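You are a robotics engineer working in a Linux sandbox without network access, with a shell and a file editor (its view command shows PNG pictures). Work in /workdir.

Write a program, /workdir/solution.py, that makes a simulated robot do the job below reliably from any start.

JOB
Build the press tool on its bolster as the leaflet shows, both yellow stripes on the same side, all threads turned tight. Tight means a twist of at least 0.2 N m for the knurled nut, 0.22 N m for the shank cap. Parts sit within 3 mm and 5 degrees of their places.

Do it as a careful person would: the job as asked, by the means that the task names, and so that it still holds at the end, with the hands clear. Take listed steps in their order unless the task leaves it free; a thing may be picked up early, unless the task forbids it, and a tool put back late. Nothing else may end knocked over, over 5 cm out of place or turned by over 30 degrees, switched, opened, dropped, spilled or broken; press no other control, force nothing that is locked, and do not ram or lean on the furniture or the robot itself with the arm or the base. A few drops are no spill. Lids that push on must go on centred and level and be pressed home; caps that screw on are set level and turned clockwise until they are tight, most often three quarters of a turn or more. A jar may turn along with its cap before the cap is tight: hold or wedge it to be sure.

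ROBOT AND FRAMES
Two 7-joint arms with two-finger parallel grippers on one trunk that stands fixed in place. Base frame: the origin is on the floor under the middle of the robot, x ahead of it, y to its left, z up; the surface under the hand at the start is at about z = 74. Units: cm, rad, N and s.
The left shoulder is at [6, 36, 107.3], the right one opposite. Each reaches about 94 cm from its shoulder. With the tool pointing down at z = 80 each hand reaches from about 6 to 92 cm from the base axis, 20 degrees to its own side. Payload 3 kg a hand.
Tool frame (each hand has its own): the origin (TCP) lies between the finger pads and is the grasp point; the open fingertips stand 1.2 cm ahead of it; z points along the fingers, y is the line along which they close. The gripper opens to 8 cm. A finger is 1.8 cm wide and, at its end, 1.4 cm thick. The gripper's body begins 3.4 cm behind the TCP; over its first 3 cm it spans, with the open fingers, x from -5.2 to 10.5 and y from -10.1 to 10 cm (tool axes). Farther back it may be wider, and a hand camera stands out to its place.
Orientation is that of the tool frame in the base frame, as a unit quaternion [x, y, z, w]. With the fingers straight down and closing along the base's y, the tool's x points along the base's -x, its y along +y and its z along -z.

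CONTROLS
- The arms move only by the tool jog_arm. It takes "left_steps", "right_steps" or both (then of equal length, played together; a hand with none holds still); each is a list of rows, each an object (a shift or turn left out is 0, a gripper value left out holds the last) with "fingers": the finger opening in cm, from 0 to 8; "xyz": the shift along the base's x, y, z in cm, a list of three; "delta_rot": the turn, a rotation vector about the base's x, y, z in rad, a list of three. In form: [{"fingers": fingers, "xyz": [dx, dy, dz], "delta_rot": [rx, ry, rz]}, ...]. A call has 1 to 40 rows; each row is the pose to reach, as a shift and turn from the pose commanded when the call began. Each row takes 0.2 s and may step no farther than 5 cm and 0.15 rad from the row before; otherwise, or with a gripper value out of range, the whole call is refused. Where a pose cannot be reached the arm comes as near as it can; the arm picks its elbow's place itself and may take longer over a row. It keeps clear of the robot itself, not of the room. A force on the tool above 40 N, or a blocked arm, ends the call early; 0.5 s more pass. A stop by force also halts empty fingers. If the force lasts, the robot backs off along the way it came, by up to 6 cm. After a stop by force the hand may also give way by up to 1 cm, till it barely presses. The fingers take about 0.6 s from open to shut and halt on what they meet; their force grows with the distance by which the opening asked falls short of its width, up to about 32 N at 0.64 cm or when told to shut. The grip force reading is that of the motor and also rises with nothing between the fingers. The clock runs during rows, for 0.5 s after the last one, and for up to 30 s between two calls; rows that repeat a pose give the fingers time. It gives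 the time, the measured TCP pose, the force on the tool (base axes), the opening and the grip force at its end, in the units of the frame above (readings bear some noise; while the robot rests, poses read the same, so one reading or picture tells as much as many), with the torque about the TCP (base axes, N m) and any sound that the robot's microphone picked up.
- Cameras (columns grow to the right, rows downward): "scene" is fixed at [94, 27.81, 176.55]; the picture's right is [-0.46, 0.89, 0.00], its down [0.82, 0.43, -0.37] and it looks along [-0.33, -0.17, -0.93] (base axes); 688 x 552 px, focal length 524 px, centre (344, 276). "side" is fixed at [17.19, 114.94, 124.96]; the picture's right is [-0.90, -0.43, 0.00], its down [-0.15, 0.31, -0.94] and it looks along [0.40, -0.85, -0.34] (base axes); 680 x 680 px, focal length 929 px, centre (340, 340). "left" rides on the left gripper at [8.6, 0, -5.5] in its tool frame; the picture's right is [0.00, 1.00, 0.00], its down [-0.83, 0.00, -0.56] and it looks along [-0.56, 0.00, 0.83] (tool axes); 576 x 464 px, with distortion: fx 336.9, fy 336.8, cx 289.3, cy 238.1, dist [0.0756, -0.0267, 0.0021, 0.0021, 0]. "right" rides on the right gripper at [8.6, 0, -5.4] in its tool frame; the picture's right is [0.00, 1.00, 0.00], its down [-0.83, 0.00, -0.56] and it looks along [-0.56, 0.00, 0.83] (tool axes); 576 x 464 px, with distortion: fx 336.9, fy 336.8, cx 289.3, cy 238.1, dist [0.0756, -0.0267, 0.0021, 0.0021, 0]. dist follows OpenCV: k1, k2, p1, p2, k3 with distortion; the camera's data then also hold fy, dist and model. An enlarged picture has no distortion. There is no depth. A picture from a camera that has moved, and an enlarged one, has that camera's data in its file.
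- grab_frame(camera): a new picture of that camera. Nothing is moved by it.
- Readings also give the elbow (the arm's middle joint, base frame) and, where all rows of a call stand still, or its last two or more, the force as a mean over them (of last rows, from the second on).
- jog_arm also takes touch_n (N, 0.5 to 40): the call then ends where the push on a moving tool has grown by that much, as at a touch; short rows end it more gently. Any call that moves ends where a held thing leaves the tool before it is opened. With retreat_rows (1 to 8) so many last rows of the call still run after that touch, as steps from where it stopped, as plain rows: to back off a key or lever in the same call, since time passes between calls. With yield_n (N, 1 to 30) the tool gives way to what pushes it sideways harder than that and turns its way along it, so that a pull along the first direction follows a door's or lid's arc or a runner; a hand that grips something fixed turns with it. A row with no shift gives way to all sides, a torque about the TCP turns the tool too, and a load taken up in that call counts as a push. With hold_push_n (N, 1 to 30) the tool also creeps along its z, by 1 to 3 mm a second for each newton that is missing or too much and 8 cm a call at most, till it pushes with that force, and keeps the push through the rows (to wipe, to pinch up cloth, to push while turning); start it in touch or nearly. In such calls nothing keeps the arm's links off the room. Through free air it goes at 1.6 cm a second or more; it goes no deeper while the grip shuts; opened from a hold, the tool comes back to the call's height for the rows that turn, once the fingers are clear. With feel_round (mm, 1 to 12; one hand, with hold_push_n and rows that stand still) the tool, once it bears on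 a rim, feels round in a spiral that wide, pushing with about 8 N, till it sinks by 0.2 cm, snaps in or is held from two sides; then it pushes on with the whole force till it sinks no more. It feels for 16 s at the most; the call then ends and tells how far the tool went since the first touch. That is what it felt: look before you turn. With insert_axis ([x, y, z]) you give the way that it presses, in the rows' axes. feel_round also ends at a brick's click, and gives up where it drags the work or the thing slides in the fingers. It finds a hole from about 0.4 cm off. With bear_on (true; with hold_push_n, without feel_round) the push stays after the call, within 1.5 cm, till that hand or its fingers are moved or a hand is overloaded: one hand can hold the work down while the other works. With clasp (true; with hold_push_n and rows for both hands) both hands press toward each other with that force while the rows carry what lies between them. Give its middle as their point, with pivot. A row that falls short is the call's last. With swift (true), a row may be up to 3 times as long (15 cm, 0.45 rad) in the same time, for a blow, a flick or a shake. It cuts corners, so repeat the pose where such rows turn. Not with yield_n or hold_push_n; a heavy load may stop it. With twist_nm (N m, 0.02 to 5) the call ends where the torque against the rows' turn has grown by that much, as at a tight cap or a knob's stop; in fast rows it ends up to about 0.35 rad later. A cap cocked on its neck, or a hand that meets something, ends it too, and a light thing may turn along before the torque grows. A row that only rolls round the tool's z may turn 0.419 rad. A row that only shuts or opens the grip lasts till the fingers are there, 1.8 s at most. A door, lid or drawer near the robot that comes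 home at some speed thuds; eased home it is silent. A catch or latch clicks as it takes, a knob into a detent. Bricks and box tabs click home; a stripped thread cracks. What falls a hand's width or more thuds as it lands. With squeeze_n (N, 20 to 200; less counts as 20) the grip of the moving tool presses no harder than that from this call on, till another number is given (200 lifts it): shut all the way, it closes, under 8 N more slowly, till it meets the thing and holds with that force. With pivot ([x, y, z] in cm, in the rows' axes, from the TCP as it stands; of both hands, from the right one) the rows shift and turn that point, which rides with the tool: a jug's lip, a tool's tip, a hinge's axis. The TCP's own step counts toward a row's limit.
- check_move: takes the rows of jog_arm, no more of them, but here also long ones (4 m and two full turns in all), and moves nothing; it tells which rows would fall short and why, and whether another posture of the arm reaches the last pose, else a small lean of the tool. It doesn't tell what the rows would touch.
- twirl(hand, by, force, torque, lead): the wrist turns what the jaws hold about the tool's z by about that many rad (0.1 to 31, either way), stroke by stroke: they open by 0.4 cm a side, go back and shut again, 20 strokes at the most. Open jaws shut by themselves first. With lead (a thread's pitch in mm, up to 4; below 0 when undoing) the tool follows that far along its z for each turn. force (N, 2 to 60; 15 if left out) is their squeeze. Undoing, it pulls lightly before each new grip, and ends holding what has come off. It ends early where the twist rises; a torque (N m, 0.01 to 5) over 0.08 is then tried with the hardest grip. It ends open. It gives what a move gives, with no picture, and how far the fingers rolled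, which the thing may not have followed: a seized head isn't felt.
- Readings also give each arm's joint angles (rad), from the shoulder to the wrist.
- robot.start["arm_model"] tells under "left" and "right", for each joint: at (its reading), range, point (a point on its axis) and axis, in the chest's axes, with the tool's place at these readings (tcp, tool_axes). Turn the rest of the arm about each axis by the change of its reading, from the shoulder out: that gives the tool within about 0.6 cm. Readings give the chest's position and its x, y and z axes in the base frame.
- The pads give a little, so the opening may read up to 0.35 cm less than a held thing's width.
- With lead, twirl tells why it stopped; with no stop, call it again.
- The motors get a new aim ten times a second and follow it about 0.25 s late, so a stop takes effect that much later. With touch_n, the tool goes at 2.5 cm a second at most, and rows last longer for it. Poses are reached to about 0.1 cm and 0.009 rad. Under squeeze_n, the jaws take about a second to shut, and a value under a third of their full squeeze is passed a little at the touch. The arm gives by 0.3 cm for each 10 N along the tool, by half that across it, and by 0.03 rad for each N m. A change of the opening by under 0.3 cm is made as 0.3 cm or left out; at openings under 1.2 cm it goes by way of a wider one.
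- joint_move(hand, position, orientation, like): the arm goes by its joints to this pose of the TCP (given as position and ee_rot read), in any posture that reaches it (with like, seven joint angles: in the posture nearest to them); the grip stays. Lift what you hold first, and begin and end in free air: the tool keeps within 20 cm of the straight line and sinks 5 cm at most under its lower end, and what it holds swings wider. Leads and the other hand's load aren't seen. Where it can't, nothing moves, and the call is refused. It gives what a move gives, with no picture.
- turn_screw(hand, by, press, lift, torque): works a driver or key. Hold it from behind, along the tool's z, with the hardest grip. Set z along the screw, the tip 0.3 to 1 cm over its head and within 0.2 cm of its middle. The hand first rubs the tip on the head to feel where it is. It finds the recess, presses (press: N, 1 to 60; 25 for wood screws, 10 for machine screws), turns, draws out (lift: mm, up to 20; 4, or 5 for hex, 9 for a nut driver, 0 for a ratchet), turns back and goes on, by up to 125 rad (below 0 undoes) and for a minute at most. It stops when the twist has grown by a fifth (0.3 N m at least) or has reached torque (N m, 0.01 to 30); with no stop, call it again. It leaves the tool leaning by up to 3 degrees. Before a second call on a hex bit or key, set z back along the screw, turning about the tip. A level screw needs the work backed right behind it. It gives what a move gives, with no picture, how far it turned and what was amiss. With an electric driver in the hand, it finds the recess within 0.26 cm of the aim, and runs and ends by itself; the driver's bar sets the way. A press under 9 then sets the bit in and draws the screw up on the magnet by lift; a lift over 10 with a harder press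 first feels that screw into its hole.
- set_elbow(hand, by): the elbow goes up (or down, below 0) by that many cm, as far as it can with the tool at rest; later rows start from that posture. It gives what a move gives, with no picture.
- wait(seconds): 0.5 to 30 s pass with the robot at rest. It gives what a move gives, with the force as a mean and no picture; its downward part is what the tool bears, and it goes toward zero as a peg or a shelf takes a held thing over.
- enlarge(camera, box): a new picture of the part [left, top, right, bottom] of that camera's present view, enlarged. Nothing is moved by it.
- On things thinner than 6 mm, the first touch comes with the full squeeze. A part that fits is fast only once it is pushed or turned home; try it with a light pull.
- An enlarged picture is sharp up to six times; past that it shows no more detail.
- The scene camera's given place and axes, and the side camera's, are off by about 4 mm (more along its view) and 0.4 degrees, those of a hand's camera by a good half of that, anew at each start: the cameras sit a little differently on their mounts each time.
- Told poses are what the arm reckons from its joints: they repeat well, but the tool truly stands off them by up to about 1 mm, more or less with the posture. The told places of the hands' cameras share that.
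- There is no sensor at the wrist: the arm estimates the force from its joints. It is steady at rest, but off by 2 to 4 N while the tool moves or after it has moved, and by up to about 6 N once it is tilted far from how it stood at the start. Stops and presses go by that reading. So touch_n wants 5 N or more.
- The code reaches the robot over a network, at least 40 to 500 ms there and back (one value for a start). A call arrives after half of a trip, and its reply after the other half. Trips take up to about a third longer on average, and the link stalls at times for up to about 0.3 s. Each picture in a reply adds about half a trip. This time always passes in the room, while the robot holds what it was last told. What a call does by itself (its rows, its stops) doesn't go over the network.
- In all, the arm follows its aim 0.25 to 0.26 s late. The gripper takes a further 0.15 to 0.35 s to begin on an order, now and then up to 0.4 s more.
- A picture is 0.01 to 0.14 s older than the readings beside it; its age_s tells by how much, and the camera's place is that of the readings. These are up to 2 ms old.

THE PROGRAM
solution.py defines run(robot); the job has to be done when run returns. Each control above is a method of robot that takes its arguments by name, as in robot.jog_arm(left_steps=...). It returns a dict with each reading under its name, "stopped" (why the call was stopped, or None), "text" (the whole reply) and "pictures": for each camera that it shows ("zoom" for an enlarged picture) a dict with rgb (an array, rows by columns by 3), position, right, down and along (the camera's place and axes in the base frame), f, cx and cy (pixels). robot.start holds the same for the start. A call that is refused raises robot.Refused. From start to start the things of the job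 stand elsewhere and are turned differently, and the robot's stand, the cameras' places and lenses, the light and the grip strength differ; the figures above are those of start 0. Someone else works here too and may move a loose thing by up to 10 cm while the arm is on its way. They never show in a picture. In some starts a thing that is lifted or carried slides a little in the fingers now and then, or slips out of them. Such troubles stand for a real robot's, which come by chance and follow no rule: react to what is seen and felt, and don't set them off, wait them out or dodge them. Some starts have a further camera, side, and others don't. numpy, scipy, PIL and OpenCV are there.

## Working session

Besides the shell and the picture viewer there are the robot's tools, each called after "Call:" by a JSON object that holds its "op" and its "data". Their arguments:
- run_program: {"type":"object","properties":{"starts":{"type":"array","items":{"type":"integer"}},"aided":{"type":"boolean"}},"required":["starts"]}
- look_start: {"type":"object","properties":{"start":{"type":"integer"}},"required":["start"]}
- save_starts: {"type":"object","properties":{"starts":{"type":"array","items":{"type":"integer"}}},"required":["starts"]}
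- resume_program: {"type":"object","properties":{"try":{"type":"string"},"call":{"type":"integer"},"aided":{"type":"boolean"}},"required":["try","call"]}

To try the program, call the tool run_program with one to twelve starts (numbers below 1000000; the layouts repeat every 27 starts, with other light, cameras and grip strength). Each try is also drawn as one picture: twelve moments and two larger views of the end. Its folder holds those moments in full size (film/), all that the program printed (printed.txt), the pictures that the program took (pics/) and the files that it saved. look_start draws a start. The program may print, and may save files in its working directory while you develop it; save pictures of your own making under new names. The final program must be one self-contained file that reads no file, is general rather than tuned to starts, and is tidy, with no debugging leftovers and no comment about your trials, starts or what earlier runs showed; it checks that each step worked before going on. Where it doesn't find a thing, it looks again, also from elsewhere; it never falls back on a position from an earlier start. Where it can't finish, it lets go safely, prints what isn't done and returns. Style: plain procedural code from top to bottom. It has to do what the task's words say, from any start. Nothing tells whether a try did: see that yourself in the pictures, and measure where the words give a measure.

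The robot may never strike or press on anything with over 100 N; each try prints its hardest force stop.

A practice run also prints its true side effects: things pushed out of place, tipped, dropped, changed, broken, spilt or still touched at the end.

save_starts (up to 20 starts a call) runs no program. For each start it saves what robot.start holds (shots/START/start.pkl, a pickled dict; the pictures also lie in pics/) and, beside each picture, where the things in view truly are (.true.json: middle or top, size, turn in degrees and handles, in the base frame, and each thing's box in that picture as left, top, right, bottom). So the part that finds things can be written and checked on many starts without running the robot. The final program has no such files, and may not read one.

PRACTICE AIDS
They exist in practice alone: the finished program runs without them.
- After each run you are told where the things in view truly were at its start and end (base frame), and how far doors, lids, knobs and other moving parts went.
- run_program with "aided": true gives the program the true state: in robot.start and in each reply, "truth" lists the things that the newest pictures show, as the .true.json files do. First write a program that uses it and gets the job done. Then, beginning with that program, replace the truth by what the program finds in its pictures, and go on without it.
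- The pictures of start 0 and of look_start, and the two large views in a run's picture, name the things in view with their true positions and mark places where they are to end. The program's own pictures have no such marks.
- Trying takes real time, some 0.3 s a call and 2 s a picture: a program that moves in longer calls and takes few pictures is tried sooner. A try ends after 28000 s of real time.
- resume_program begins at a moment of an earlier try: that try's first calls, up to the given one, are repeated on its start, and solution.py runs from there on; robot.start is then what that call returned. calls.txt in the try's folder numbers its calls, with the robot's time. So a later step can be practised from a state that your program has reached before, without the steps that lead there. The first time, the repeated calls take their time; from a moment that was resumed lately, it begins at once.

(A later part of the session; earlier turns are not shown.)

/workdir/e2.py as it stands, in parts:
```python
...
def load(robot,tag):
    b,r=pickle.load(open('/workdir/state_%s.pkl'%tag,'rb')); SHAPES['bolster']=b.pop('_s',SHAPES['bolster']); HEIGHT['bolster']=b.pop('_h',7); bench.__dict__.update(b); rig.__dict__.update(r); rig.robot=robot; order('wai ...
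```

```bash
cd /workdir && cat src/7_handle.py
```

```text
# ---------------------------------------------------------------- moving about and measuring

TOUCH = 7.0


def at_height(pose, z):
    return raised(pose, z - pose[2, 3])


def others_than(thing):
    return [other for other in bench.things if other is not thing]


def safe_height():
    """A height at which the tool, with what it holds, clears all that stands on the bench."""
    hanging = norm(rig.load.held[:3, 3]) + 0.5 if rig.load else TIP
    return bench.height + max(RACK_FLOOR + HEIGHT["pillar"], HEIGHT["bolster"]) + hanging + 2.5


def fly(hand, goal, fingers=None):
    """Goes up, across and down to the goal."""
    here, safe = tool_pose(hand), safe_height()
    if here[2, 3] < safe - 0.5:
        go(hand, at_height(here, safe), stride=2.0)
    go(hand, at_height(goal, max(safe, goal[2, 3])), fingers=fingers)
    if goal[2, 3] < safe:
        go(hand, goal, stride=2.0)


def twist_of(hand):
    """How far the upper arm is rolled from its natural posture."""
    return abs(reading(hand, "joint angles")[2])


def park(hand):
    """Takes the hand out of the way, and lets the arm find its natural posture again."""
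    side = SIDE_OF[hand]
    rest = hand_pose((36, 62 * side, 102), 0.7 * side)
    if miss(hand, rest) > 2:
        fly(hand, rest)
    if twist_of(hand) > 0.3:
        order("joint_move", hand=hand, position=rest[:3, 3].tolist(), like=[0.7 * side, -0.4, 0, 2.6, 0, 0.9, 0],
              orientation=Rotation.from_matrix(rest[:3, :3]).as_quat().tolist())


def use(hand):
    """Gets this hand ready for work, and the other out of the way."""
    park(HANDS[hand == "left"])
    if twist_of(hand) > 1.2:
        log("   untwist", hand, reading(hand, "joint angles"))  #D
        park(hand)
    bench.hand = hand


def hiding(hand, view, things):
    """The shapes, with their poses, that may hide something from a hand's camera."""
    half = reading(hand, "gripper_width") / 2
    shapes = [([slab(1.9, 1.5, 0.01, -0.7, TIP + 0.05, 0, 0, side * (half + 0.72)),
                slab(2.2, 2.2, 0.01, -3.4, -0.6, 0, 0, side * (half + 1.75))], view.tool) for side in SIDES]
    return shapes + [(SHAPES[thing.kind], thing.pose) for thing in things if norm(thing.pose[:2, 3] - view.tool[:2, 3]) < 25]


def sight(hand, thing, doubt, also=()):
    """Measures where a standing thing is. also holds further shapes, with their poses, that may hide it."""
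    view = look_at(hand, thing.kind, thing.pose, min(doubt, 1.5) + 0.3)
    others = hiding(hand, view, others_than(thing)) + list(also)
    pose, support = fit_standing(thing.kind, thing.pose, [view], doubt, min(0.25, doubt / 6), others, 0.03 if doubt < 2 else 0.5)
    note("sight", thing.kind, pose, thing.pose, support, view)  #D
    check(support > 0.4, f"the {thing.kind} is not where it was")
    thing.pose = level(*pose[:3, 3], yaw_of(pose))


def survey(steps):
    """Finds the bolster, the rack and the parts for the given steps: with the scene camera, then with the hands'."""
    wanted = ["bolster", "rack"] + [kind for kind, _ in steps]
    earlier, bench.things = bench.things, []
    find_things("scene", wanted, earlier)
    for bolster in things_of("bolster"):
        square_scene(bolster)
    for hand in HANDS:
        for y in (12, 40):
            if any(len(things_of(kind)) < wanted.count(kind) for kind in wanted):
                use(hand)
                fly(hand, hand_pose((62, y * SIDE_OF[hand], bench.height + 30), 0, -0.2), fingers=8)
                find_things(hand, wanted, earlier)
    check(things_of("bolster"), "the bolster is not to be seen")
    bench.bolster = things_of("bolster")[0]
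    log("== survey", len(bench.things), "things, height %.2f" % bench.height)  #D


def square_scene(bolster):
    """Measures the bolster with a hand, and corrects the scene camera and what it has found by the difference."""
    x, y, z = bolster.pose[:3, 3]
    hand = HANDS[int(y < 0)]
    use(hand)
    fly(hand, hand_pose((min(x - 5, 70), y, safe_height() + 4), 0), fingers=8)
    sight(hand, bolster, 2.8)
    shift = bolster.pose[:3, 3] - (x, y, z)
    for thing in others_than(bolster):
        thing.pose = shifted(thing.pose, shift)
    camera = camera_pose(rig.lens["scene"])
    rig.correction["scene"] = inv(camera) @ shifted(camera @ rig.correction["scene"], shift)
    bench.height += shift[2]


def sight_load():
    """Measures how the held part lies in the fingers, where it may have slid or turned since it was gripped."""
    hand, kind, gripped = rig.load.hand, rig.load.kind, rig.load.gripped
    view = look_at(hand, kind, tool_pose(hand) @ gripped @ level(0, 0, 0.16 * HEIGHT[kind]), 1.0)
    shape, fingers, step = SHAPES[kind], hiding(hand, view, []), 0.05
    across, up = view.tool[:3, 1], (view.tool @ gripped)[:3, 2]
    axes = frame(view.tool[:3, 3], Rotation.from_matrix(np.c_[np.cross(across, up), across, up]).as_matrix())
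    edges = visible_edges(shape, view.tool @ gripped, view, fingers)
    centred = settle([(view, edges)], view.tool @ gripped, axes, [1e-4, 0.03, 1e-4, 0.02, 1e-4, 0.01])[0]
    tries = [(axes @ frame(rotation=turn((0, pitch, 0))) @ inv(axes) @ centred, edges)
             for pitch in span(0.25, 1.5 * step / max(RADIUS[kind], norm(gripped[:3, 3])))]
    fits = []
    for slide, sideways in ((0.1, 0), (1.2, 0), (1.2, 0.8)):
        pose = search(view, tries, grid(span(sideways, step), [0], span(slide, step)) @ axes[:3, :3].T, step)[0][1]
        for reach in (0.1, 0.06):
            edges = visible_edges(shape, pose, view, fingers)
            pose, support = settle([(view, edges)], pose, axes, [sideways + 1e-4, 0.03, 0.2, 0.01, 0.05, 0.01], reach)
        fits.append((support - 0.15 * sideways - 0.04 * slide, pose))
    support, pose = max(fits, key=lambda fit: fit[0])
    note("held", kind, pose, view.tool @ gripped, support, view, visible_edges(shape, pose, view, fingers))  #D
    check(support > 0.3, f"the {kind} is not seen in the fingers")
    rig.load.held = inv(view.tool) @ pose


def height_over(hand, kind, at):
    """Measures how far over its place on the bolster a part stands; infinite if it isn't seen there."""
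    sight(hand, bench.bolster, 0.4, [(SHAPES[kind], bench.bolster.pose @ level(*at))])
    seat = bench.bolster.pose @ level(*at)
    view = look_at(hand, kind, raised(seat, 0.3), 1.2)
    others = hiding(hand, view, bench.things)
    tries = [raised(seat, z) for z in np.arange(0, ENTRY[kind] + 0.6, 0.5)]
    tries = [(pose, visible_edges(SHAPES[kind], pose, view, others)) for pose in tries]
    pose = search(view, tries, grid([0], [0], span(0.25, 0.05)), 0.1)[0][1]
    sights = [(view, visible_edges(SHAPES[kind], pose, view, others))]
    pose = settle(sights, pose, frame(pose[:3, 3]), [0.003, 0.003, 0.3, 0.003, 0.003, 0.003], 0.12)[0]
    support = settle(sights, pose, frame(pose[:3, 3]), [0.05, 0.05, 0.02, 0.03, 0.03, 0.003])[1]
    note("seated", kind, pose, seat, support, view, sights[0][1])  #D
    over = pose[2, 3] - seat[2, 3]
    flush = "button" in kind and over < SEATED  # Its empty hole has the same rim.
    return over if support > (0.63 if flush else 0.48) else np.inf


# ---------------------------------------------------------------- handling the parts

# How far over its place a part first meets what it goes on or into.
ENTRY = {"dowel": 1.6, "die plate": 4.6, "large button": 1.4, "small button": 1.4, "guide": 3.2, "stripper": 2.4,
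         "nut": 1.3, "pillar": 3.0, "spring": 8.4, "punch plate": 3.4, "thick punch": 6.8, "thin punch": 6.8, "cap": 2.1}
# How far over its place it has found all its pins and holes.
CAUGHT = {"dowel": 1.25, "die plate": 1.0, "large button": 1.1, "small button": 1.1, "guide": 1.0, "stripper": 0.55,
          "nut": 1.0, "pillar": 2.4, "spring": 3.0, "punch plate": 1.0, "thick punch": 0.66, "thin punch": 0.66, "cap": 0.85}
# How much of its height ends up in a hole, where the fingertips can't follow.
SUNK = {"large button": 1.4, "small button": 1.4, "thick punch": 6.8, "thin punch": 6.8}
PUSH_FITS = {"dowel", "large button", "small button"}
PITCH = {"nut": 0.125, "cap": 0.2}
SEATED = 0.16


def push_down(hand, z, force, idle):
    """Presses the tool straight down to the height z with at most that force, and eases off again. idle is the
    force that it reads in free air. Gives the height that it got to."""
    place = aim = centre = tool_pose(hand)[:3, 3]
    # Under load the arm bends outward, which would cock the part; the aim leans inward to make up for it.
    inward = turn((0, 0, bearing(hand, place))) @ (-0.3, 0, 0)
    for _ in range(60):
        sunk, place = place[2] - tool_pose(hand)[2, 3], tool_pose(hand)[:3, 3]
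        felt = reading(hand, "contact_force") - idle
        log("   push", place, felt, "short %.2f" % (place[2] - z))  #D
        if place[2] < z + 0.03 or felt[2] > force:
            break
        step = 0.4 if felt[2] < 3 and sunk > 0.1 and place[2] > z + 0.5 else 0.1 + force / 220
        centre = centre + (0.008 * felt[0], 0.008 * felt[1], -step)
        before, aim = aim, centre + inward * max(0, place[2] - aim[2])
        if jog(hand, [{"xyz": (aim - before).tolist()}]):
            rep(hand, "   push stopped")  #D
            return min(place[2], tool_pose(hand)[2, 3])
    jog(hand, [{"xyz": (place - aim).tolist()}])
    return place[2]


def line_up(hand, goal, points):
    """Corrects the tool until the given points of its frame are over where the goal has them."""
    for _ in range(4):
        go(hand, goal, stride=1.0)
        error = carry(tool_pose(hand), points) - carry(goal, points)
        log("   line up", error[:, :2].ravel())  #D
        if norm(error[:, :2], axis=1).max() < 0.055:
            break


def open_for(width):
    return min(8.0, width + 2 * PLAY)


def take(thing, plan):
    """Picks a thing up, for a carry like the planned one."""
    hand, kind = plan.hand, thing.kind
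    use(hand)
    fly(hand, at_height(plan.take, safe_height()), fingers=8)
    try:
        sight(hand, thing, 1.6)
    except Trouble:
        bench.mirages.append(thing)
        raise
    plan = plan_carry(kind, thing.pose, plan.goal, others_than(thing), [hand])
    check(plan, f"the {kind} lies out of this hand's reach")
    log("== take", kind, hand, "tilt %.0f cost %.1f" % (np.degrees(norm(lean_and_yaw(hand, plan.take)[0])), plan.cost))  #D
    grip = inv(thing.pose) @ plan.take
    go(hand, at_height(plan.take, tool_pose(hand)[2, 3]), fingers=open_for(plan.width))
    go(hand, at_height(plan.take, thing.pose[2, 3] + HEIGHT[kind] + TIP + 1.3), touch_n=TOUCH)
    sight(hand, thing, 0.4)
    move(hand, thing.pose @ grip, stride=0.5, touch_n=TOUCH)
    check(miss(hand, thing.pose @ grip) < 0.35, f"the fingers don't get round the {kind}")
    home = thing.pose @ level(0, 0, 0, plan.skew)
    held = inv(tool_pose(hand)) @ home
    set_fingers(hand, 0)
    rep(hand, "gripped %s %.2f" % (kind, miss(hand, thing.pose @ grip)))  #D
    check(0.3 * plan.width < reading(hand, "gripper_width") < plan.width + 0.4, f"the fingers missed the {kind}")
    held = shifted(held, (0, -carry(held, (0, 0, grip[2, 3]))[1], 0))
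    rig.load = SimpleNamespace(kind=kind, gripped=held, held=held, home=home, **vars(plan))
    bench.things = others_than(thing)
    go(hand, raised(tool_pose(hand), 3.5), stride=0.6)


def tool_for(goal, like):
    """The tool pose that brings the held part to the goal; a round part leaves the tool turned like the given pose."""
    if rig.load.kind in ROUND:
        goal = goal @ level(0, 0, 0, yaw_of(inv(goal) @ like @ rig.load.held))
    return goal @ inv(rig.load.held)


def lower(goal, like, entry, force):
    """Lowers the held part from over its entry to the goal. Gives how far over the goal it stays."""
    hand, kind, held = rig.load.hand, rig.load.kind, rig.load.held
    tool = tool_for(goal, like)
    reach = 0 if kind in ROUND else 0.7 * RADIUS[kind]
    line_up(hand, raised(tool, entry + 0.5), carry(held, [(side * reach, 0, 0) for side in SIDES]))
    idle = reading(hand, "contact_force")
    tips = carry(inv(held), [(side * PAD_HALF, 0, TIP) for side in SIDES])[:, 2].min()
    lowest = raised(tool, max(0, SUNK.get(kind, 0) + 0.08 - tips) if entry > 2 or force > 12 else 0)
    move(hand, lowest, stride=0.5, touch_n=TOUCH)
    rep(hand, "down")  #D
    return push_down(hand, lowest[2, 3], force, idle) - tool[2, 3]


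def let_go():
    hand = rig.load.hand
    set_fingers(hand, open_for(rig.load.width))
    rise = HEIGHT[rig.load.kind] - norm(rig.load.held[:3, 3]) + TIP + 2.5
    rig.load = None
    go(hand, raised(tool_pose(hand), max(rise, 4)), stride=1.0)


def set_down(goal, like):
    """Sets the held part down on the table, or back in the rack."""
    hand, kind = rig.load.hand, rig.load.kind
    entry = 2.0 if goal[2, 3] > bench.height + 0.4 else 0.3
    fly(hand, raised(tool_for(goal, like), entry + 2))
    with suppress(Trouble):
        sight_load()
    lower(goal, like, entry, 5)
    bench.things.append(SimpleNamespace(kind=kind, pose=goal))
    let_go()


def put_on(at):
    """Puts the held part on the bolster as far as the fingers can take it."""
    hand, kind, like = rig.load.hand, rig.load.kind, rig.load.put
    fly(hand, raised(tool_for(bench.bolster.pose @ level(*at), like), ENTRY[kind] + 2))
    for offset in ((0, 0), (0, 0), (0.12, 0), (-0.12, 0), (0, 0.12), (0, -0.12)):
        if kind != "punch plate":
            sight(hand, bench.bolster, 0.8, [(SHAPES[kind], tool_pose(hand) @ rig.load.held)])
        sight_load()
        seat = bench.bolster.pose @ level(*at) @ level(*offset, 0)
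        over = lower(seat, like, ENTRY[kind], 22 if kind in PUSH_FITS else 7 if kind in PITCH else 12)
        log("   over the seat %.2f" % over)  #D
        if over < CAUGHT[kind]:
            bench.over = over
            return let_go()
        go(hand, at_height(tool_pose(hand), tool_for(seat, like)[2, 3] + ENTRY[kind] + 2), stride=1.0)
    raise Trouble(f"the {kind} does not go on")


def come_over(hand, tool, height, fingers, kind, at):
    """Brings the hand to that height over a tool pose at the bolster. Gives the pose as measured from there."""
    if hand != bench.hand or miss(hand, tool) > 10:
        use(hand)
        fly(hand, raised(tool, height), fingers=fingers)
    go(hand, raised(tool, height), fingers=fingers)
    local = inv(bench.bolster.pose) @ tool
    sight(hand, bench.bolster, 0.6, [(SHAPES[kind], raised(bench.bolster.pose @ level(*at), bench.over))])
    return bench.bolster.pose @ local


def press_home(kind, at, force):
    """Presses a part home with the shut fingertips, and feels how far over its place it stays."""
    hand, tool = plan_press(kind, bench.bolster.pose @ level(*at), bench.things)
    tool = come_over(hand, tool, bench.over + 3, 0, kind, at)
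    line_up(hand, raised(tool, bench.over + 0.8), [(0, 0, TIP)])
    idle = reading(hand, "contact_force")
    move(hand, tool, stride=0.5, touch_n=TOUCH)
    bench.over = push_down(hand, tool[2, 3] - 0.3, force, idle) - tool[2, 3]
    log("   pressed to %.2f" % bench.over)  #D
    go(hand, raised(tool, bench.over + 3.5), stride=1.0)
    set_fingers(hand, 6)


def spin(hand, angle, fingers, sink, **options):
    """Sets the fingers, then turns the tool clockwise about the upright through its TCP while it sinks."""
    upright = tool_pose(hand)[2, 2] < -0.999
    shares = np.linspace(0, 1, int(np.ceil(abs(angle) / (0.35 if upright else 0.12))) + 1)[1:]
    rows = [{"fingers": float(fingers)}] + [{"xyz": [0, 0, -sink * share], "delta_rot": [0, 0, -angle * share]} for share in shares]
    before = tool_pose(hand)
    stopped = jog(hand, rows, swift=bool(upright), **options)
    rep(hand, "spin %.2f of %.2f" % (-turn_between(before, tool_pose(hand))[2], angle))  #D
    return stopped, -turn_between(before, tool_pose(hand))[2]


def tighten(kind, at):
    """Runs a threaded part down stroke by stroke, and turns it on till the hardest grip slides over it."""
    hand, tool, stroke = plan_strokes(kind, bench.bolster.pose @ level(*at), bench.things)
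    log("== tighten", kind, hand, "tilt %.0f stroke %.1f" % (np.degrees(norm(lean_and_yaw(hand, tool)[0])), stroke))  #D
    opening, lead = open_for(GRIPS[kind][1][0]), PITCH[kind] / (2 * np.pi)
    tool = come_over(hand, tool, bench.over + 3.5, opening, kind, at)
    line_up(hand, raised(tool, bench.over + 3), [(0, 0, 0)])
    go(hand, raised(tool, bench.over), stride=0.5, touch_n=TOUCH)
    left, stalls = bench.over / lead, 0
    while stalls < 2:
        check(left > -25, f"the {kind} does not get tight")
        stopped, turned = spin(hand, stroke, 0, lead * stroke * (left > 0) + 0.08, twist_nm=0.28)
        left -= turned
        bench.over = max(0, left) * lead
        stalls = stalls + 1 if stopped and turned < 0.8 else 0
        if stopped:
            set_fingers(hand, opening)
            go(hand, raised(tool, bench.over))
            if stalls == 1:
                spin(hand, min(stroke, 1.2), 0, 0)
                spin(hand, -min(stroke, 1.2), opening, 0)
        else:
            spin(hand, -stroke, opening, -0.08)
    go(hand, raised(tool, 4.3), stride=1.0)
```

```bash
cd /workdir && cat src/8_job.py dbg.py dev.py e4.py e5.py
```

```text
# ---------------------------------------------------------------- the job

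# How loath to stand a pin on the bare table.
WOBBLY = {"dowel": 0.2, "thick punch": 0.3, "pillar": 0.5, "thin punch": 4}


def fetch(kind, at):
    """Picks up a part for this place. One that can't go there in one carry is first set down elsewhere,
    and so is what stands in its way."""
    for _ in range(6):
        parts = things_of(kind)
        check(parts, f"no {kind} is to be seen")
        seat = bench.bolster.pose @ level(*at)
        goal = raised(seat, 0.8 * (kind in SUNK))
        plans = [(plan_carry(kind, part.pose, goal, others_than(part)), part) for part in parts]
        plan, part = min(plans, key=lambda pair: pair[0].cost if pair[0] else np.inf)
        if plan and kind == "punch plate":  # In the fingers it hides the bolster, so that is measured first.
            use(plan.hand)
            fly(plan.hand, raised(plan.put, ENTRY[kind] + 2), fingers=8)
            sight(plan.hand, bench.bolster, 0.8)
        if plan:
            return take(part, plan)
        thing, plan = plan_detour(parts, goal)
        take(thing, plan)
        set_down(rig.load.goal, rig.load.put)
    raise Trouble(f"the {kind} can't be brought to its place")


def plan_detour(parts, goal):
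    """A thing to set down elsewhere, with the plan for it: one of the parts, or what blocks it."""
    choices = []
    for part in parts:
        near = sorted((thing for thing in others_than(part) if thing.kind in GRIPS),
                      key=lambda thing: norm(thing.pose[:2, 3] - part.pose[:2, 3]) - HEIGHT[thing.kind])[:5]
        choices += [(part, blockers) for count in range(4) for blockers in combinations(near, count)]
    for part, blockers in sorted(choices, key=lambda choice: sum(1 + WOBBLY.get(thing.kind, 0) for thing in choice[1])):
        rest = [thing for thing in others_than(part) if not any(thing is blocker for blocker in blockers)]
        plan = plan_stopover(part.kind, part.pose, goal, rest)
        if plan and not blockers:
            return part, plan
        for blocker in blockers if plan else ():
            place = bench.bolster.pose @ level(*dict(STEPS)[blocker.kind])
            plan = plan_stopover(blocker.kind, blocker.pose, raised(place, 6), others_than(blocker))
            if plan:
                return blocker, plan
    raise Trouble(f"no hand can get at the {parts[0].kind}")


def seat(kind, at):
    """Sees to it that the part on the bolster sits home, and is tight if it has a thread."""
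    due = kind in PITCH or kind in PUSH_FITS
    for attempt, force in enumerate((30, 38, 45, 45, 45)):
        if not due:
            bench.over = height_over(bench.hand, kind, at)
            check(bench.over < np.inf, f"the {kind} is not seen on the bolster")
            if bench.over < SEATED + 0.03 * attempt:
                return
        if kind in PITCH:
            tighten(kind, at)
        else:
            press_home(kind, at, force)
        due = kind in PUSH_FITS and bench.over > SEATED and attempt < 3
    raise Trouble(f"the {kind} stays {bench.over:.1f} cm over its place")


def do_step(kind, at, still_needed):
    """Builds a part in. If too few of its kind lie on the bench, one may be on the bolster already."""
    if bench.over < np.inf or len(things_of(kind)) < still_needed:
        hand, tool = plan_press(kind, bench.bolster.pose @ level(*at), bench.things)
        use(hand)
        fly(hand, raised(tool, 7), fingers=8)
        bench.over = min(bench.over, height_over(hand, kind, at))
    if bench.over == np.inf:
        fetch(kind, at)
        put_on(at)
    seat(kind, at)
    build_on(kind, at)
    bench.over = np.inf


def get_clear():
    """Puts back what a hand still holds, and parks both hands."""
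    if rig.load and reading(rig.load.hand, "gripper_width") > 0.3:
        set_down(rig.load.home, rig.load.take)
    rig.load = None
    for hand in HANDS:
        if reading(hand, "gripper_width") < 7.7:
            set_fingers(hand, open_for(reading(hand, "gripper_width")))
        park(hand)


def run(robot):
    set_up(robot)
    for hand in HANDS:
        support = calibrate(hand)
        log("calibrated", hand, p6(rig.correction[hand]), "%.2f" % support)  #D
    steps, troubles = list(STEPS), []
    while steps and len(troubles) < 16 and troubles.count(len(steps)) < 5:
        try:
            get_clear()
            survey(steps if bench.over == np.inf else steps[1:])
            while steps:
                kind, at = steps[0]
                log("==== step", len(STEPS) - len(steps), kind, "t", rig.readings["t"], "call", _CALLS[0])  #D
                save_step(len(STEPS) - len(steps))  #D
                do_step(kind, at, sum(step[0] == kind for step in steps))
                steps.pop(0)
        except (Trouble, robot.Refused) as trouble:
            print(f"Trouble at the {steps[0][0]}: {trouble}")
            log("!!!! TROUBLE", steps[0][0], trouble, "t", rig.readings["t"], "call", _CALLS[0])  #D
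            troubles.append(len(steps))
    with suppress(Trouble, robot.Refused):
        get_clear()
    print("Not built in: " + ", ".join(kind for kind, _ in steps) if steps else "The press tool is built.")
# ---- dev hooks
import time as _time
np.set_printoptions(precision=3,suppress=True,linewidth=200)
_N=[0]; _CALLS=[0]; _T0=_time.time()
_LOG=[]
def log(*a):
    if not _LOG: _LOG.append(open('log.txt','w'))
    print(*a,file=_LOG[0],flush=True)
def rep(h,tag=''):
    r=rig.readings; log(tag,h[0],'t',r['t'],'p',r[h+'_position'],'F',r[h+'_contact_force'],'Tz',r[h+'_ft_torque'][2],'w',r[h+'_gripper_width'],r[h+'_grasp_force'],'|',' '.join(l for l in r['text'].split('\n') if not l.startswith(('left','right','chest','t:')))[:260].replace('; the commanded pose now lies on the row\'s line, as far along as the tool got','').replace('the force on the tool changed by as much as was asked','TOUCH'))
def p6(T): return np.r_[T[:3,3],np.degrees(Rotation.from_matrix(T[:3,:3]).as_rotvec())].round(2)
def note(what,kind,pose,before,support,view,edges=None):
    _N[0]+=1; log('[%d] %s %s'%(_N[0],what,kind),np.r_[pose[:3,3],np.degrees(yaw_of(pose))].round(2),'d',np.r_[pose[:3,3]-before[:3,3],np.degrees(turn_between(before,pose))].round(2),'q %.2f'%support,'rt %.0f'%(_time.time()-_T0))
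    im=view.rgb[:,:,::-1].copy()
    if edges is None: edges=visible_edges(SHAPES[kind],pose,view)
    if len(edges[0]):
        for u in project(view,carry(pose,edges[0])):
            if np.abs(u).max()<3000: cv2.circle(im,tuple(int(v) for v in u*16),16,(0,0,255),-1,cv2.LINE_AA,4)
    cv2.imwrite('n%03d.jpg'%_N[0],im)
    import pickle; d={k:v for k,v in view.__dict__.items() if k not in ('rgb','tones')}; d['jpg']=cv2.imencode('.jpg',view.rgb,[1,97,cv2.IMWRITE_JPEG_SAMPLING_FACTOR,cv2.IMWRITE_JPEG_SAMPLING_FACTOR_444])[1]
    pickle.dump(dict(what=what,kind=kind,pose=pose,before=before,q=support,view=d,things=[(t.kind,t.pose) for t in bench.things],shape=list(SHAPES['bolster']),load=rig.load,readings={k:v for k,v in rig.readings.items() if k not in('pictures','truth')}),open('n%03d.pkl'%_N[0],'wb'))
def save_step(n):
    import pickle; pickle.dump((dict(bench.__dict__),{k:v for k,v in rig.__dict__.items() if k!='robot'},SHAPES['bolster'],HEIGHT['bolster'],_CALLS[0]),open('step%02d.pkl'%n,'wb'))
"""dev helpers (not part of the final program)"""
from lib import *
from scipy import ndimage
import lib,pickle,os
np.set_printoptions(precision=3,suppress=True,linewidth=200)
NAME={'die set bolster':'bolster','guide pillar':'pillar','dowel pin':'dowel','strip guide':'guide','urethane spring':'spring','die plate':'die plate','stripper plate':'stripper','punch plate':'punch plate','small die button':'small button','large die button':'large button','thin punch':'thin punch','thick punch':'thick punch'}
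def parse(things): return [(NAME.get(t['name'],t['name']),level(*t['centre'][:2],t['foot_top_z'][0],np.radians(t['yaw']))) for t in things]
def rep(h,tag=''):
    r=rig.readings; print(tag,'t',r['t'],'p',r[h+'_position'],'F',r[h+'_contact_force'],'T',r[h+'_ft_torque'],'w',r[h+'_gripper_width'],r[h+'_grasp_force'],'stop',r['stopped'],'|',' '.join(l for l in r['text'].split('\n') if not l.startswith(('left','right','chest','t:'))))
def p6(T): return np.r_[T[:3,3],np.degrees(Rotation.from_matrix(T[:3,:3]).as_rotvec())].round(3)
def draw(view,items,name=None):
    im=view.rgb[:,:,::-1].copy()
    for shape,T in items:
        P=visible_edges(shape,T,view,[o for o in items if o[1] is not T])[0]
        if len(P):
            for u in project(view,carry(T,P)): 
                if np.abs(u).max()<3000: cv2.circle(im,tuple(int(v) for v in u*16),16,(0,0,255),-1,cv2.LINE_AA,4)
    if name: cv2.imwrite(name,im)
    return im
import json
def saved_truth(s):
    T={}
    for c in ('scene','left','right','side'):
        f=f'/workdir/shots/{s}/pics/000_{c}.true.json'
        if os.path.exists(f):
            for t in json.load(open(f))['things']: T[t['name'],tuple(t['centre'])]=t
    return parse(T.values())
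def fake(s):
    class R: start=pickle.load(open(f'/workdir/shots/{s}/start.pkl','rb'))
    set_up(R); return R
def things_from(W):
    L=[SimpleNamespace(kind=k,pose=T,done=False) for k,T in W]
    p=[T for k,T in W if k=='thick punch'][0]
    L.append(SimpleNamespace(kind='rack',pose=p@level(-10,0,-.8),done=False)); return L
def load_view(run,n,hand):
    j=json.load(open(f'/workdir/runs/{run}/pics/{n:03d}_zoom.json')); j['rgb']=cv2.imread(f'/workdir/runs/{run}/pics/{n:03d}_zoom.png')[:,:,::-1].copy()
    v=as_view(j,rig.correction[hand]); v.tool=v.camera@inv(rig.mount[hand]@rig.correction[hand]); return v
def load_state(tag):
    b,r=pickle.load(open('/workdir/state_%s.pkl'%tag,'rb')); bench.__dict__.update(b); rig.__dict__.update(r)
def load_note(f):
    d=pickle.load(open(f,'rb')); v=d['view']; rgb=cv2.imdecode(v.pop('jpg'),1)
    v=SimpleNamespace(**v); v.rgb=rgb; v.tones=cv2.GaussianBlur(20*np.sqrt(rgb.astype(np.float32)+8),(0,0),.8); d['view']=v
    return SimpleNamespace(**d)
NAME.update({'knurled nut':'nut','shank cap':'cap'})
def load_step(run,n):
    b,r,s,h,c=pickle.load(open(f'/workdir/runs/{run}/step{n:02d}.pkl','rb')); bench.__dict__.update(b); rig.__dict__.update(r); SHAPES['bolster'][:]=s; HEIGHT['bolster']=h; return c
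def restore(robot,run,n):
    import pickle
    b,r,s,h,c=pickle.load(open(f'/workdir/runs/{run}/step{n:02d}.pkl','rb')); bench.__dict__.update(b); rig.__dict__.update(r); SHAPES['bolster'][:]=s; HEIGHT['bolster']=h
    rig.robot=robot; rig.readings=robot.start
def show(h,tag=''):
    r=rig.readings; print(tag,r[h+'_position'],'q',r[h+'_joint angles'],'elbow',r[h+'_elbow'],r['stopped'] if 'stopped' in r else '', ' '.join(l for l in r.get('text','').split('\n') if not l.startswith(('left','right','chest','t:')))[:400])
def run(robot):
    import pickle
    set_up(robot)
    for hand in HANDS: calibrate(hand)
    get_clear(); first=overview('scene'); survey(list(STEPS))
    rng=np.random.default_rng(int(abs(bench.bolster.pose[1,3])*10))
    for kind in ('thin punch','thick punch','dowel','pillar','spring','small button','large button','nut','guide','stripper','die plate','punch plate','cap'):
        try:
            th=things_of(kind)[0]
            plan=plan_carry(kind,th.pose,raised(th.pose,1),others_than(th))
            if not plan: continue
            take(th,plan); h=plan.hand; up=rng.uniform(5,12)
            go(h,raised(tool_pose(h),up-3.5),stride=2.0)
            jog(h,[{'fingers':min(8,plan.width+.35),'xyz':[0,0,1.5]},{'xyz':[0,0,3]},{'xyz':[0,0,4]}]); rig.load=None
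            order('wait',seconds=1.5)
            t=[x for x in order('grab_frame',camera='scene').get('truth',[]) if kind.split()[0] in x['name'] and kind.split()[-1] in x['name']]
            print(kind,'from',th.pose[:2,3].round(1),'up %.0f'%up,'->',[(x['centre'],x['foot_top_z']) for x in t])
            if any(abs(x['foot_top_z'][1]-x['foot_top_z'][0]-HEIGHT[kind])<.2 and norm(np.array(x['centre'][:2])-th.pose[:2,3])<2 for x in t): bench.things.append(th)
        except Trouble as e:
            print(kind,'trouble',e); rig.load=None
    get_clear(); bench.first=first.tones.astype(np.float16); save_step(0); print('calls',_CALLS[0]); overview('scene')
```

```bash
cd /workdir && cat p1.py | head -20; python3 -c "
import pickle,numpy as np
s=pickle.load(open('shots/0/start.pkl','rb'))
for k,v in s['arm_model']['right'].items(): print(k,np.round(v,3).tolist())
"; ls runs/036_start31 | head -30; ls runs/036_start31/pics | tail -8; cat runs/036_start40/printed.txt | cut -c1-220
```

```text
import re
def sub(f,a,b):
    s=open('src/'+f).read(); assert s.count(a)==1,(f,a,s.count(a)); open('src/'+f,'w').write(s.replace(a,b))
def subdef(f,name,new):
    s=open('src/'+f).read(); i=s.index('def '+name+'('); m=re.search(r'\n\n\n',s[i:]); j=i+m.start() if m else len(s.rstrip('\n'))
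    open('src/'+f,'w').write(s[:i]+new.strip('\n')+s[j:])
at [0.195, 0.071, 0.096, 2.203, -0.009, 0.868, 0.295]
range [[-2.862, 2.862], [-1.728, 1.728], [-2.862, 2.862], [0.105, 3.037], [-2.862, 2.862], [-0.576, 3.124], [-3.648, 2.077]]
point [[6.0, -36.0, 0.0], [6.0, -36.0, 0.0], [8.21, -35.56, 31.52], [16.1, -33.21, 30.93], [49.24, -23.18, 12.41], [49.24, -23.18, 12.41], [57.66, -20.61, 1.7]]
axis [[0.0, 0.0, 1.0], [-0.193, 0.981, 0.0], [0.07, 0.014, 0.998], [-0.286, 0.958, 0.007], [0.73, 0.222, -0.646], [-0.292, 0.957, 0.0], [-0.0, 0.0, -1.0]]
calls.txt
film
film.png
log.txt
n001.jpg
n001.pkl
n002.jpg
n002.pkl
n003.jpg
n003.pkl
n004.jpg
n004.pkl
n005.jpg
n005.pkl
n006.jpg
n006.pkl
n007.jpg
n007.pkl
n008.jpg
n008.pkl
n009.jpg
n009.pkl
n010.jpg
n010.pkl
n011.jpg
n011.pkl
n012.jpg
n012.pkl
n013.jpg
n013.pkl
261_zoom.json
261_zoom.png
262_zoom.json
262_zoom.png
263_zoom.json
263_zoom.png
264_zoom.json
264_zoom.png
thin punch from [81.6 32.7] up 8 -> [([81.4, 32.7, 78.7], [74.8, 82.6])]
thick punch from [81.6 28.7] up 9 -> [([81.5, 28.7, 78.7], [74.8, 82.6])]
dowel from [81.3 39.9] up 10 -> [([81.2, 39.9, 77.1], [74.8, 79.4]), ([81.3, 36.3, 77.1], [74.8, 79.4])]
pillar from [81.1 48.7] up 12 -> [([80.9, 48.7, 80.5], [74.8, 86.2]), ([81.0, 44.2, 80.5], [74.8, 86.2])]
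spring from [61.5  4.1] up 11 -> [([65.9, -25.4, 76.5], [74.0, 79.0]), ([59.0, 1.5, 75.4], [73.5, 77.3])]
small button from [81.9 13.3] up 6 -> [([78.9, 15.6, 74.7], [74.0, 75.4])]
large button from [67.2 31.4] up 6 -> []
nut trouble the fingers don't get round the nut
guide from [64.  52.2] up 12 -> []
stripper from [80.2 -8.5] up 12 -> []
die plate from [68.8 41. ] up 12 -> []
punch plate from [ 62.1 -14.8] up 9 -> []
cap from [72.8  5.1] up 12 -> []
calls 224Traceback (most recent call last):
  File "<string>", line 4, in <module>
    for k,v in s['arm_model']['right'].items(): print(k,np.round(v,3).tolist())
                                                        ~~~~~~~~^^^^^
    return _wrapfunc(a, 'round', decimals=decimals, out=out)
    return _wrapit(obj, method, *args, **kwds)
    result = getattr(arr, method)(*args, **kwds)
numpy._core._exceptions._UFuncOutputCastingError: Cannot cast ufunc 'multiply' output from dtype('float64') to dtype('bool') with casting rule 'same_kind'
```

View /workdir/runs/036_start40/film.png

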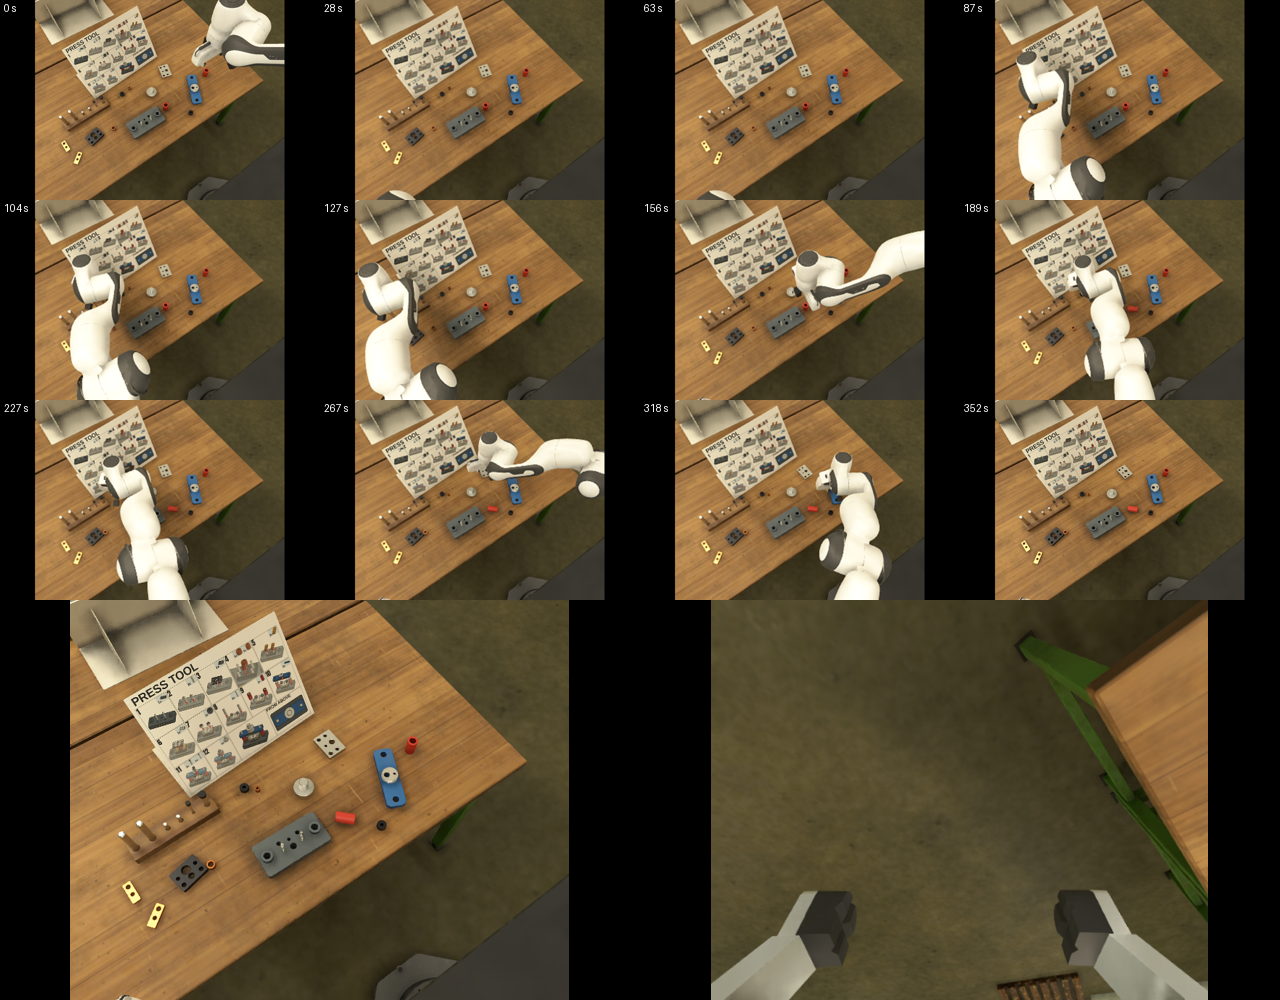

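```bash
cd /workdir && grep -n -A8 "take nut" runs/036_start40/log.txt | cut -c1-260; grep -n -B3 "take nut" runs/036_start40/log.txt | cut -c1-260;  grep -v enlarge runs/036_start40/calls.txt | sed -n 95,125p | cut -c1-250
```

```text
64:== take nut left tilt 0 cost 0.0
65-[17] sight nut [81.03 18.23 74.18 -0.  ] d [-0.02  0.03  0.08 -0.16  0.06  0.  ] q 0.69 rt 322
66-[18] sight guide [64.02 52.16 74.09 40.76] d [ 0.17  0.16  0.02 -0.06 -0.05 -0.36] q 0.92 rt 329
67-== take guide left tilt 0 cost 0.0
68-[19] sight guide [64.   52.16 74.11 40.75] d [-0.03 -0.    0.02 -0.12 -0.11 -0.01] q 0.88 rt 335
69-gripped guide 0.08 l t 242.9 p [64.0, 52.16, 75.46] F [-1.2, 0.3, 1.1] Tz -0.12 w 2.18 22.4 | 
70-[20] sight stripper [ 80.2   -8.53  74.07 165.28] d [-0.17 -0.18  0.01 -0.    0.03 -0.33] q 0.88 rt 353
71-== take stripper right tilt 6 cost 1.4
72-[21] sight stripper [ 80.25  -8.51  74.08 165.29] d [ 0.05  0.02  0.    0.01 -0.04  0.01] q 0.88 rt 359
61-[15] sight large button [67.24 31.37 74.15 -0.  ] d [-0.03  0.01  0.03  0.01 -0.05 -0.  ] q 0.68 rt 303
62-gripped large button 0.09 l t 208.6 p [67.25, 31.35, 76.04] F [0.0, 0.6, 1.3] Tz 0.05 w 2.11 22.2 | 
63-[16] sight nut [81.05 18.2  74.11  0.  ] d [-0.01 -0.14  0.04 -0.01 -0.01  0.  ] q 0.76 rt 316
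64:== take nut left tilt 0 cost 0.0
160 240.2 s jog_arm
162 241.7 s jog_arm
163 242.9 s jog_arm
164 244.7 s jog_arm
165 246.2 s jog_arm
166 247.4 s jog_arm
167 249.4 s wait
168 249.5 s grab_frame
169 252.8 s jog_arm
170 254.0 s joint_move
171 258.9 s jog_arm
173 261.4 s jog_arm
174 266.9 s jog_arm
176 268.7 s jog_arm
177 270.4 s jog_arm
178 272.1 s jog_arm
179 273.7 s jog_arm
180 274.9 s jog_arm
181 276.9 s wait
182 277.0 s grab_frame
183 281.2 s jog_arm
184 284.9 s jog_arm
186 286.7 s jog_arm
187 292.1 s jog_arm
189 294.1 s jog_arm
190 295.8 s jog_arm
191 297.5 s jog_arm
192 299.2 s jog_arm
193 300.4 s jog_arm
194 302.5 s wait
195 302.5 s grab_frame
```

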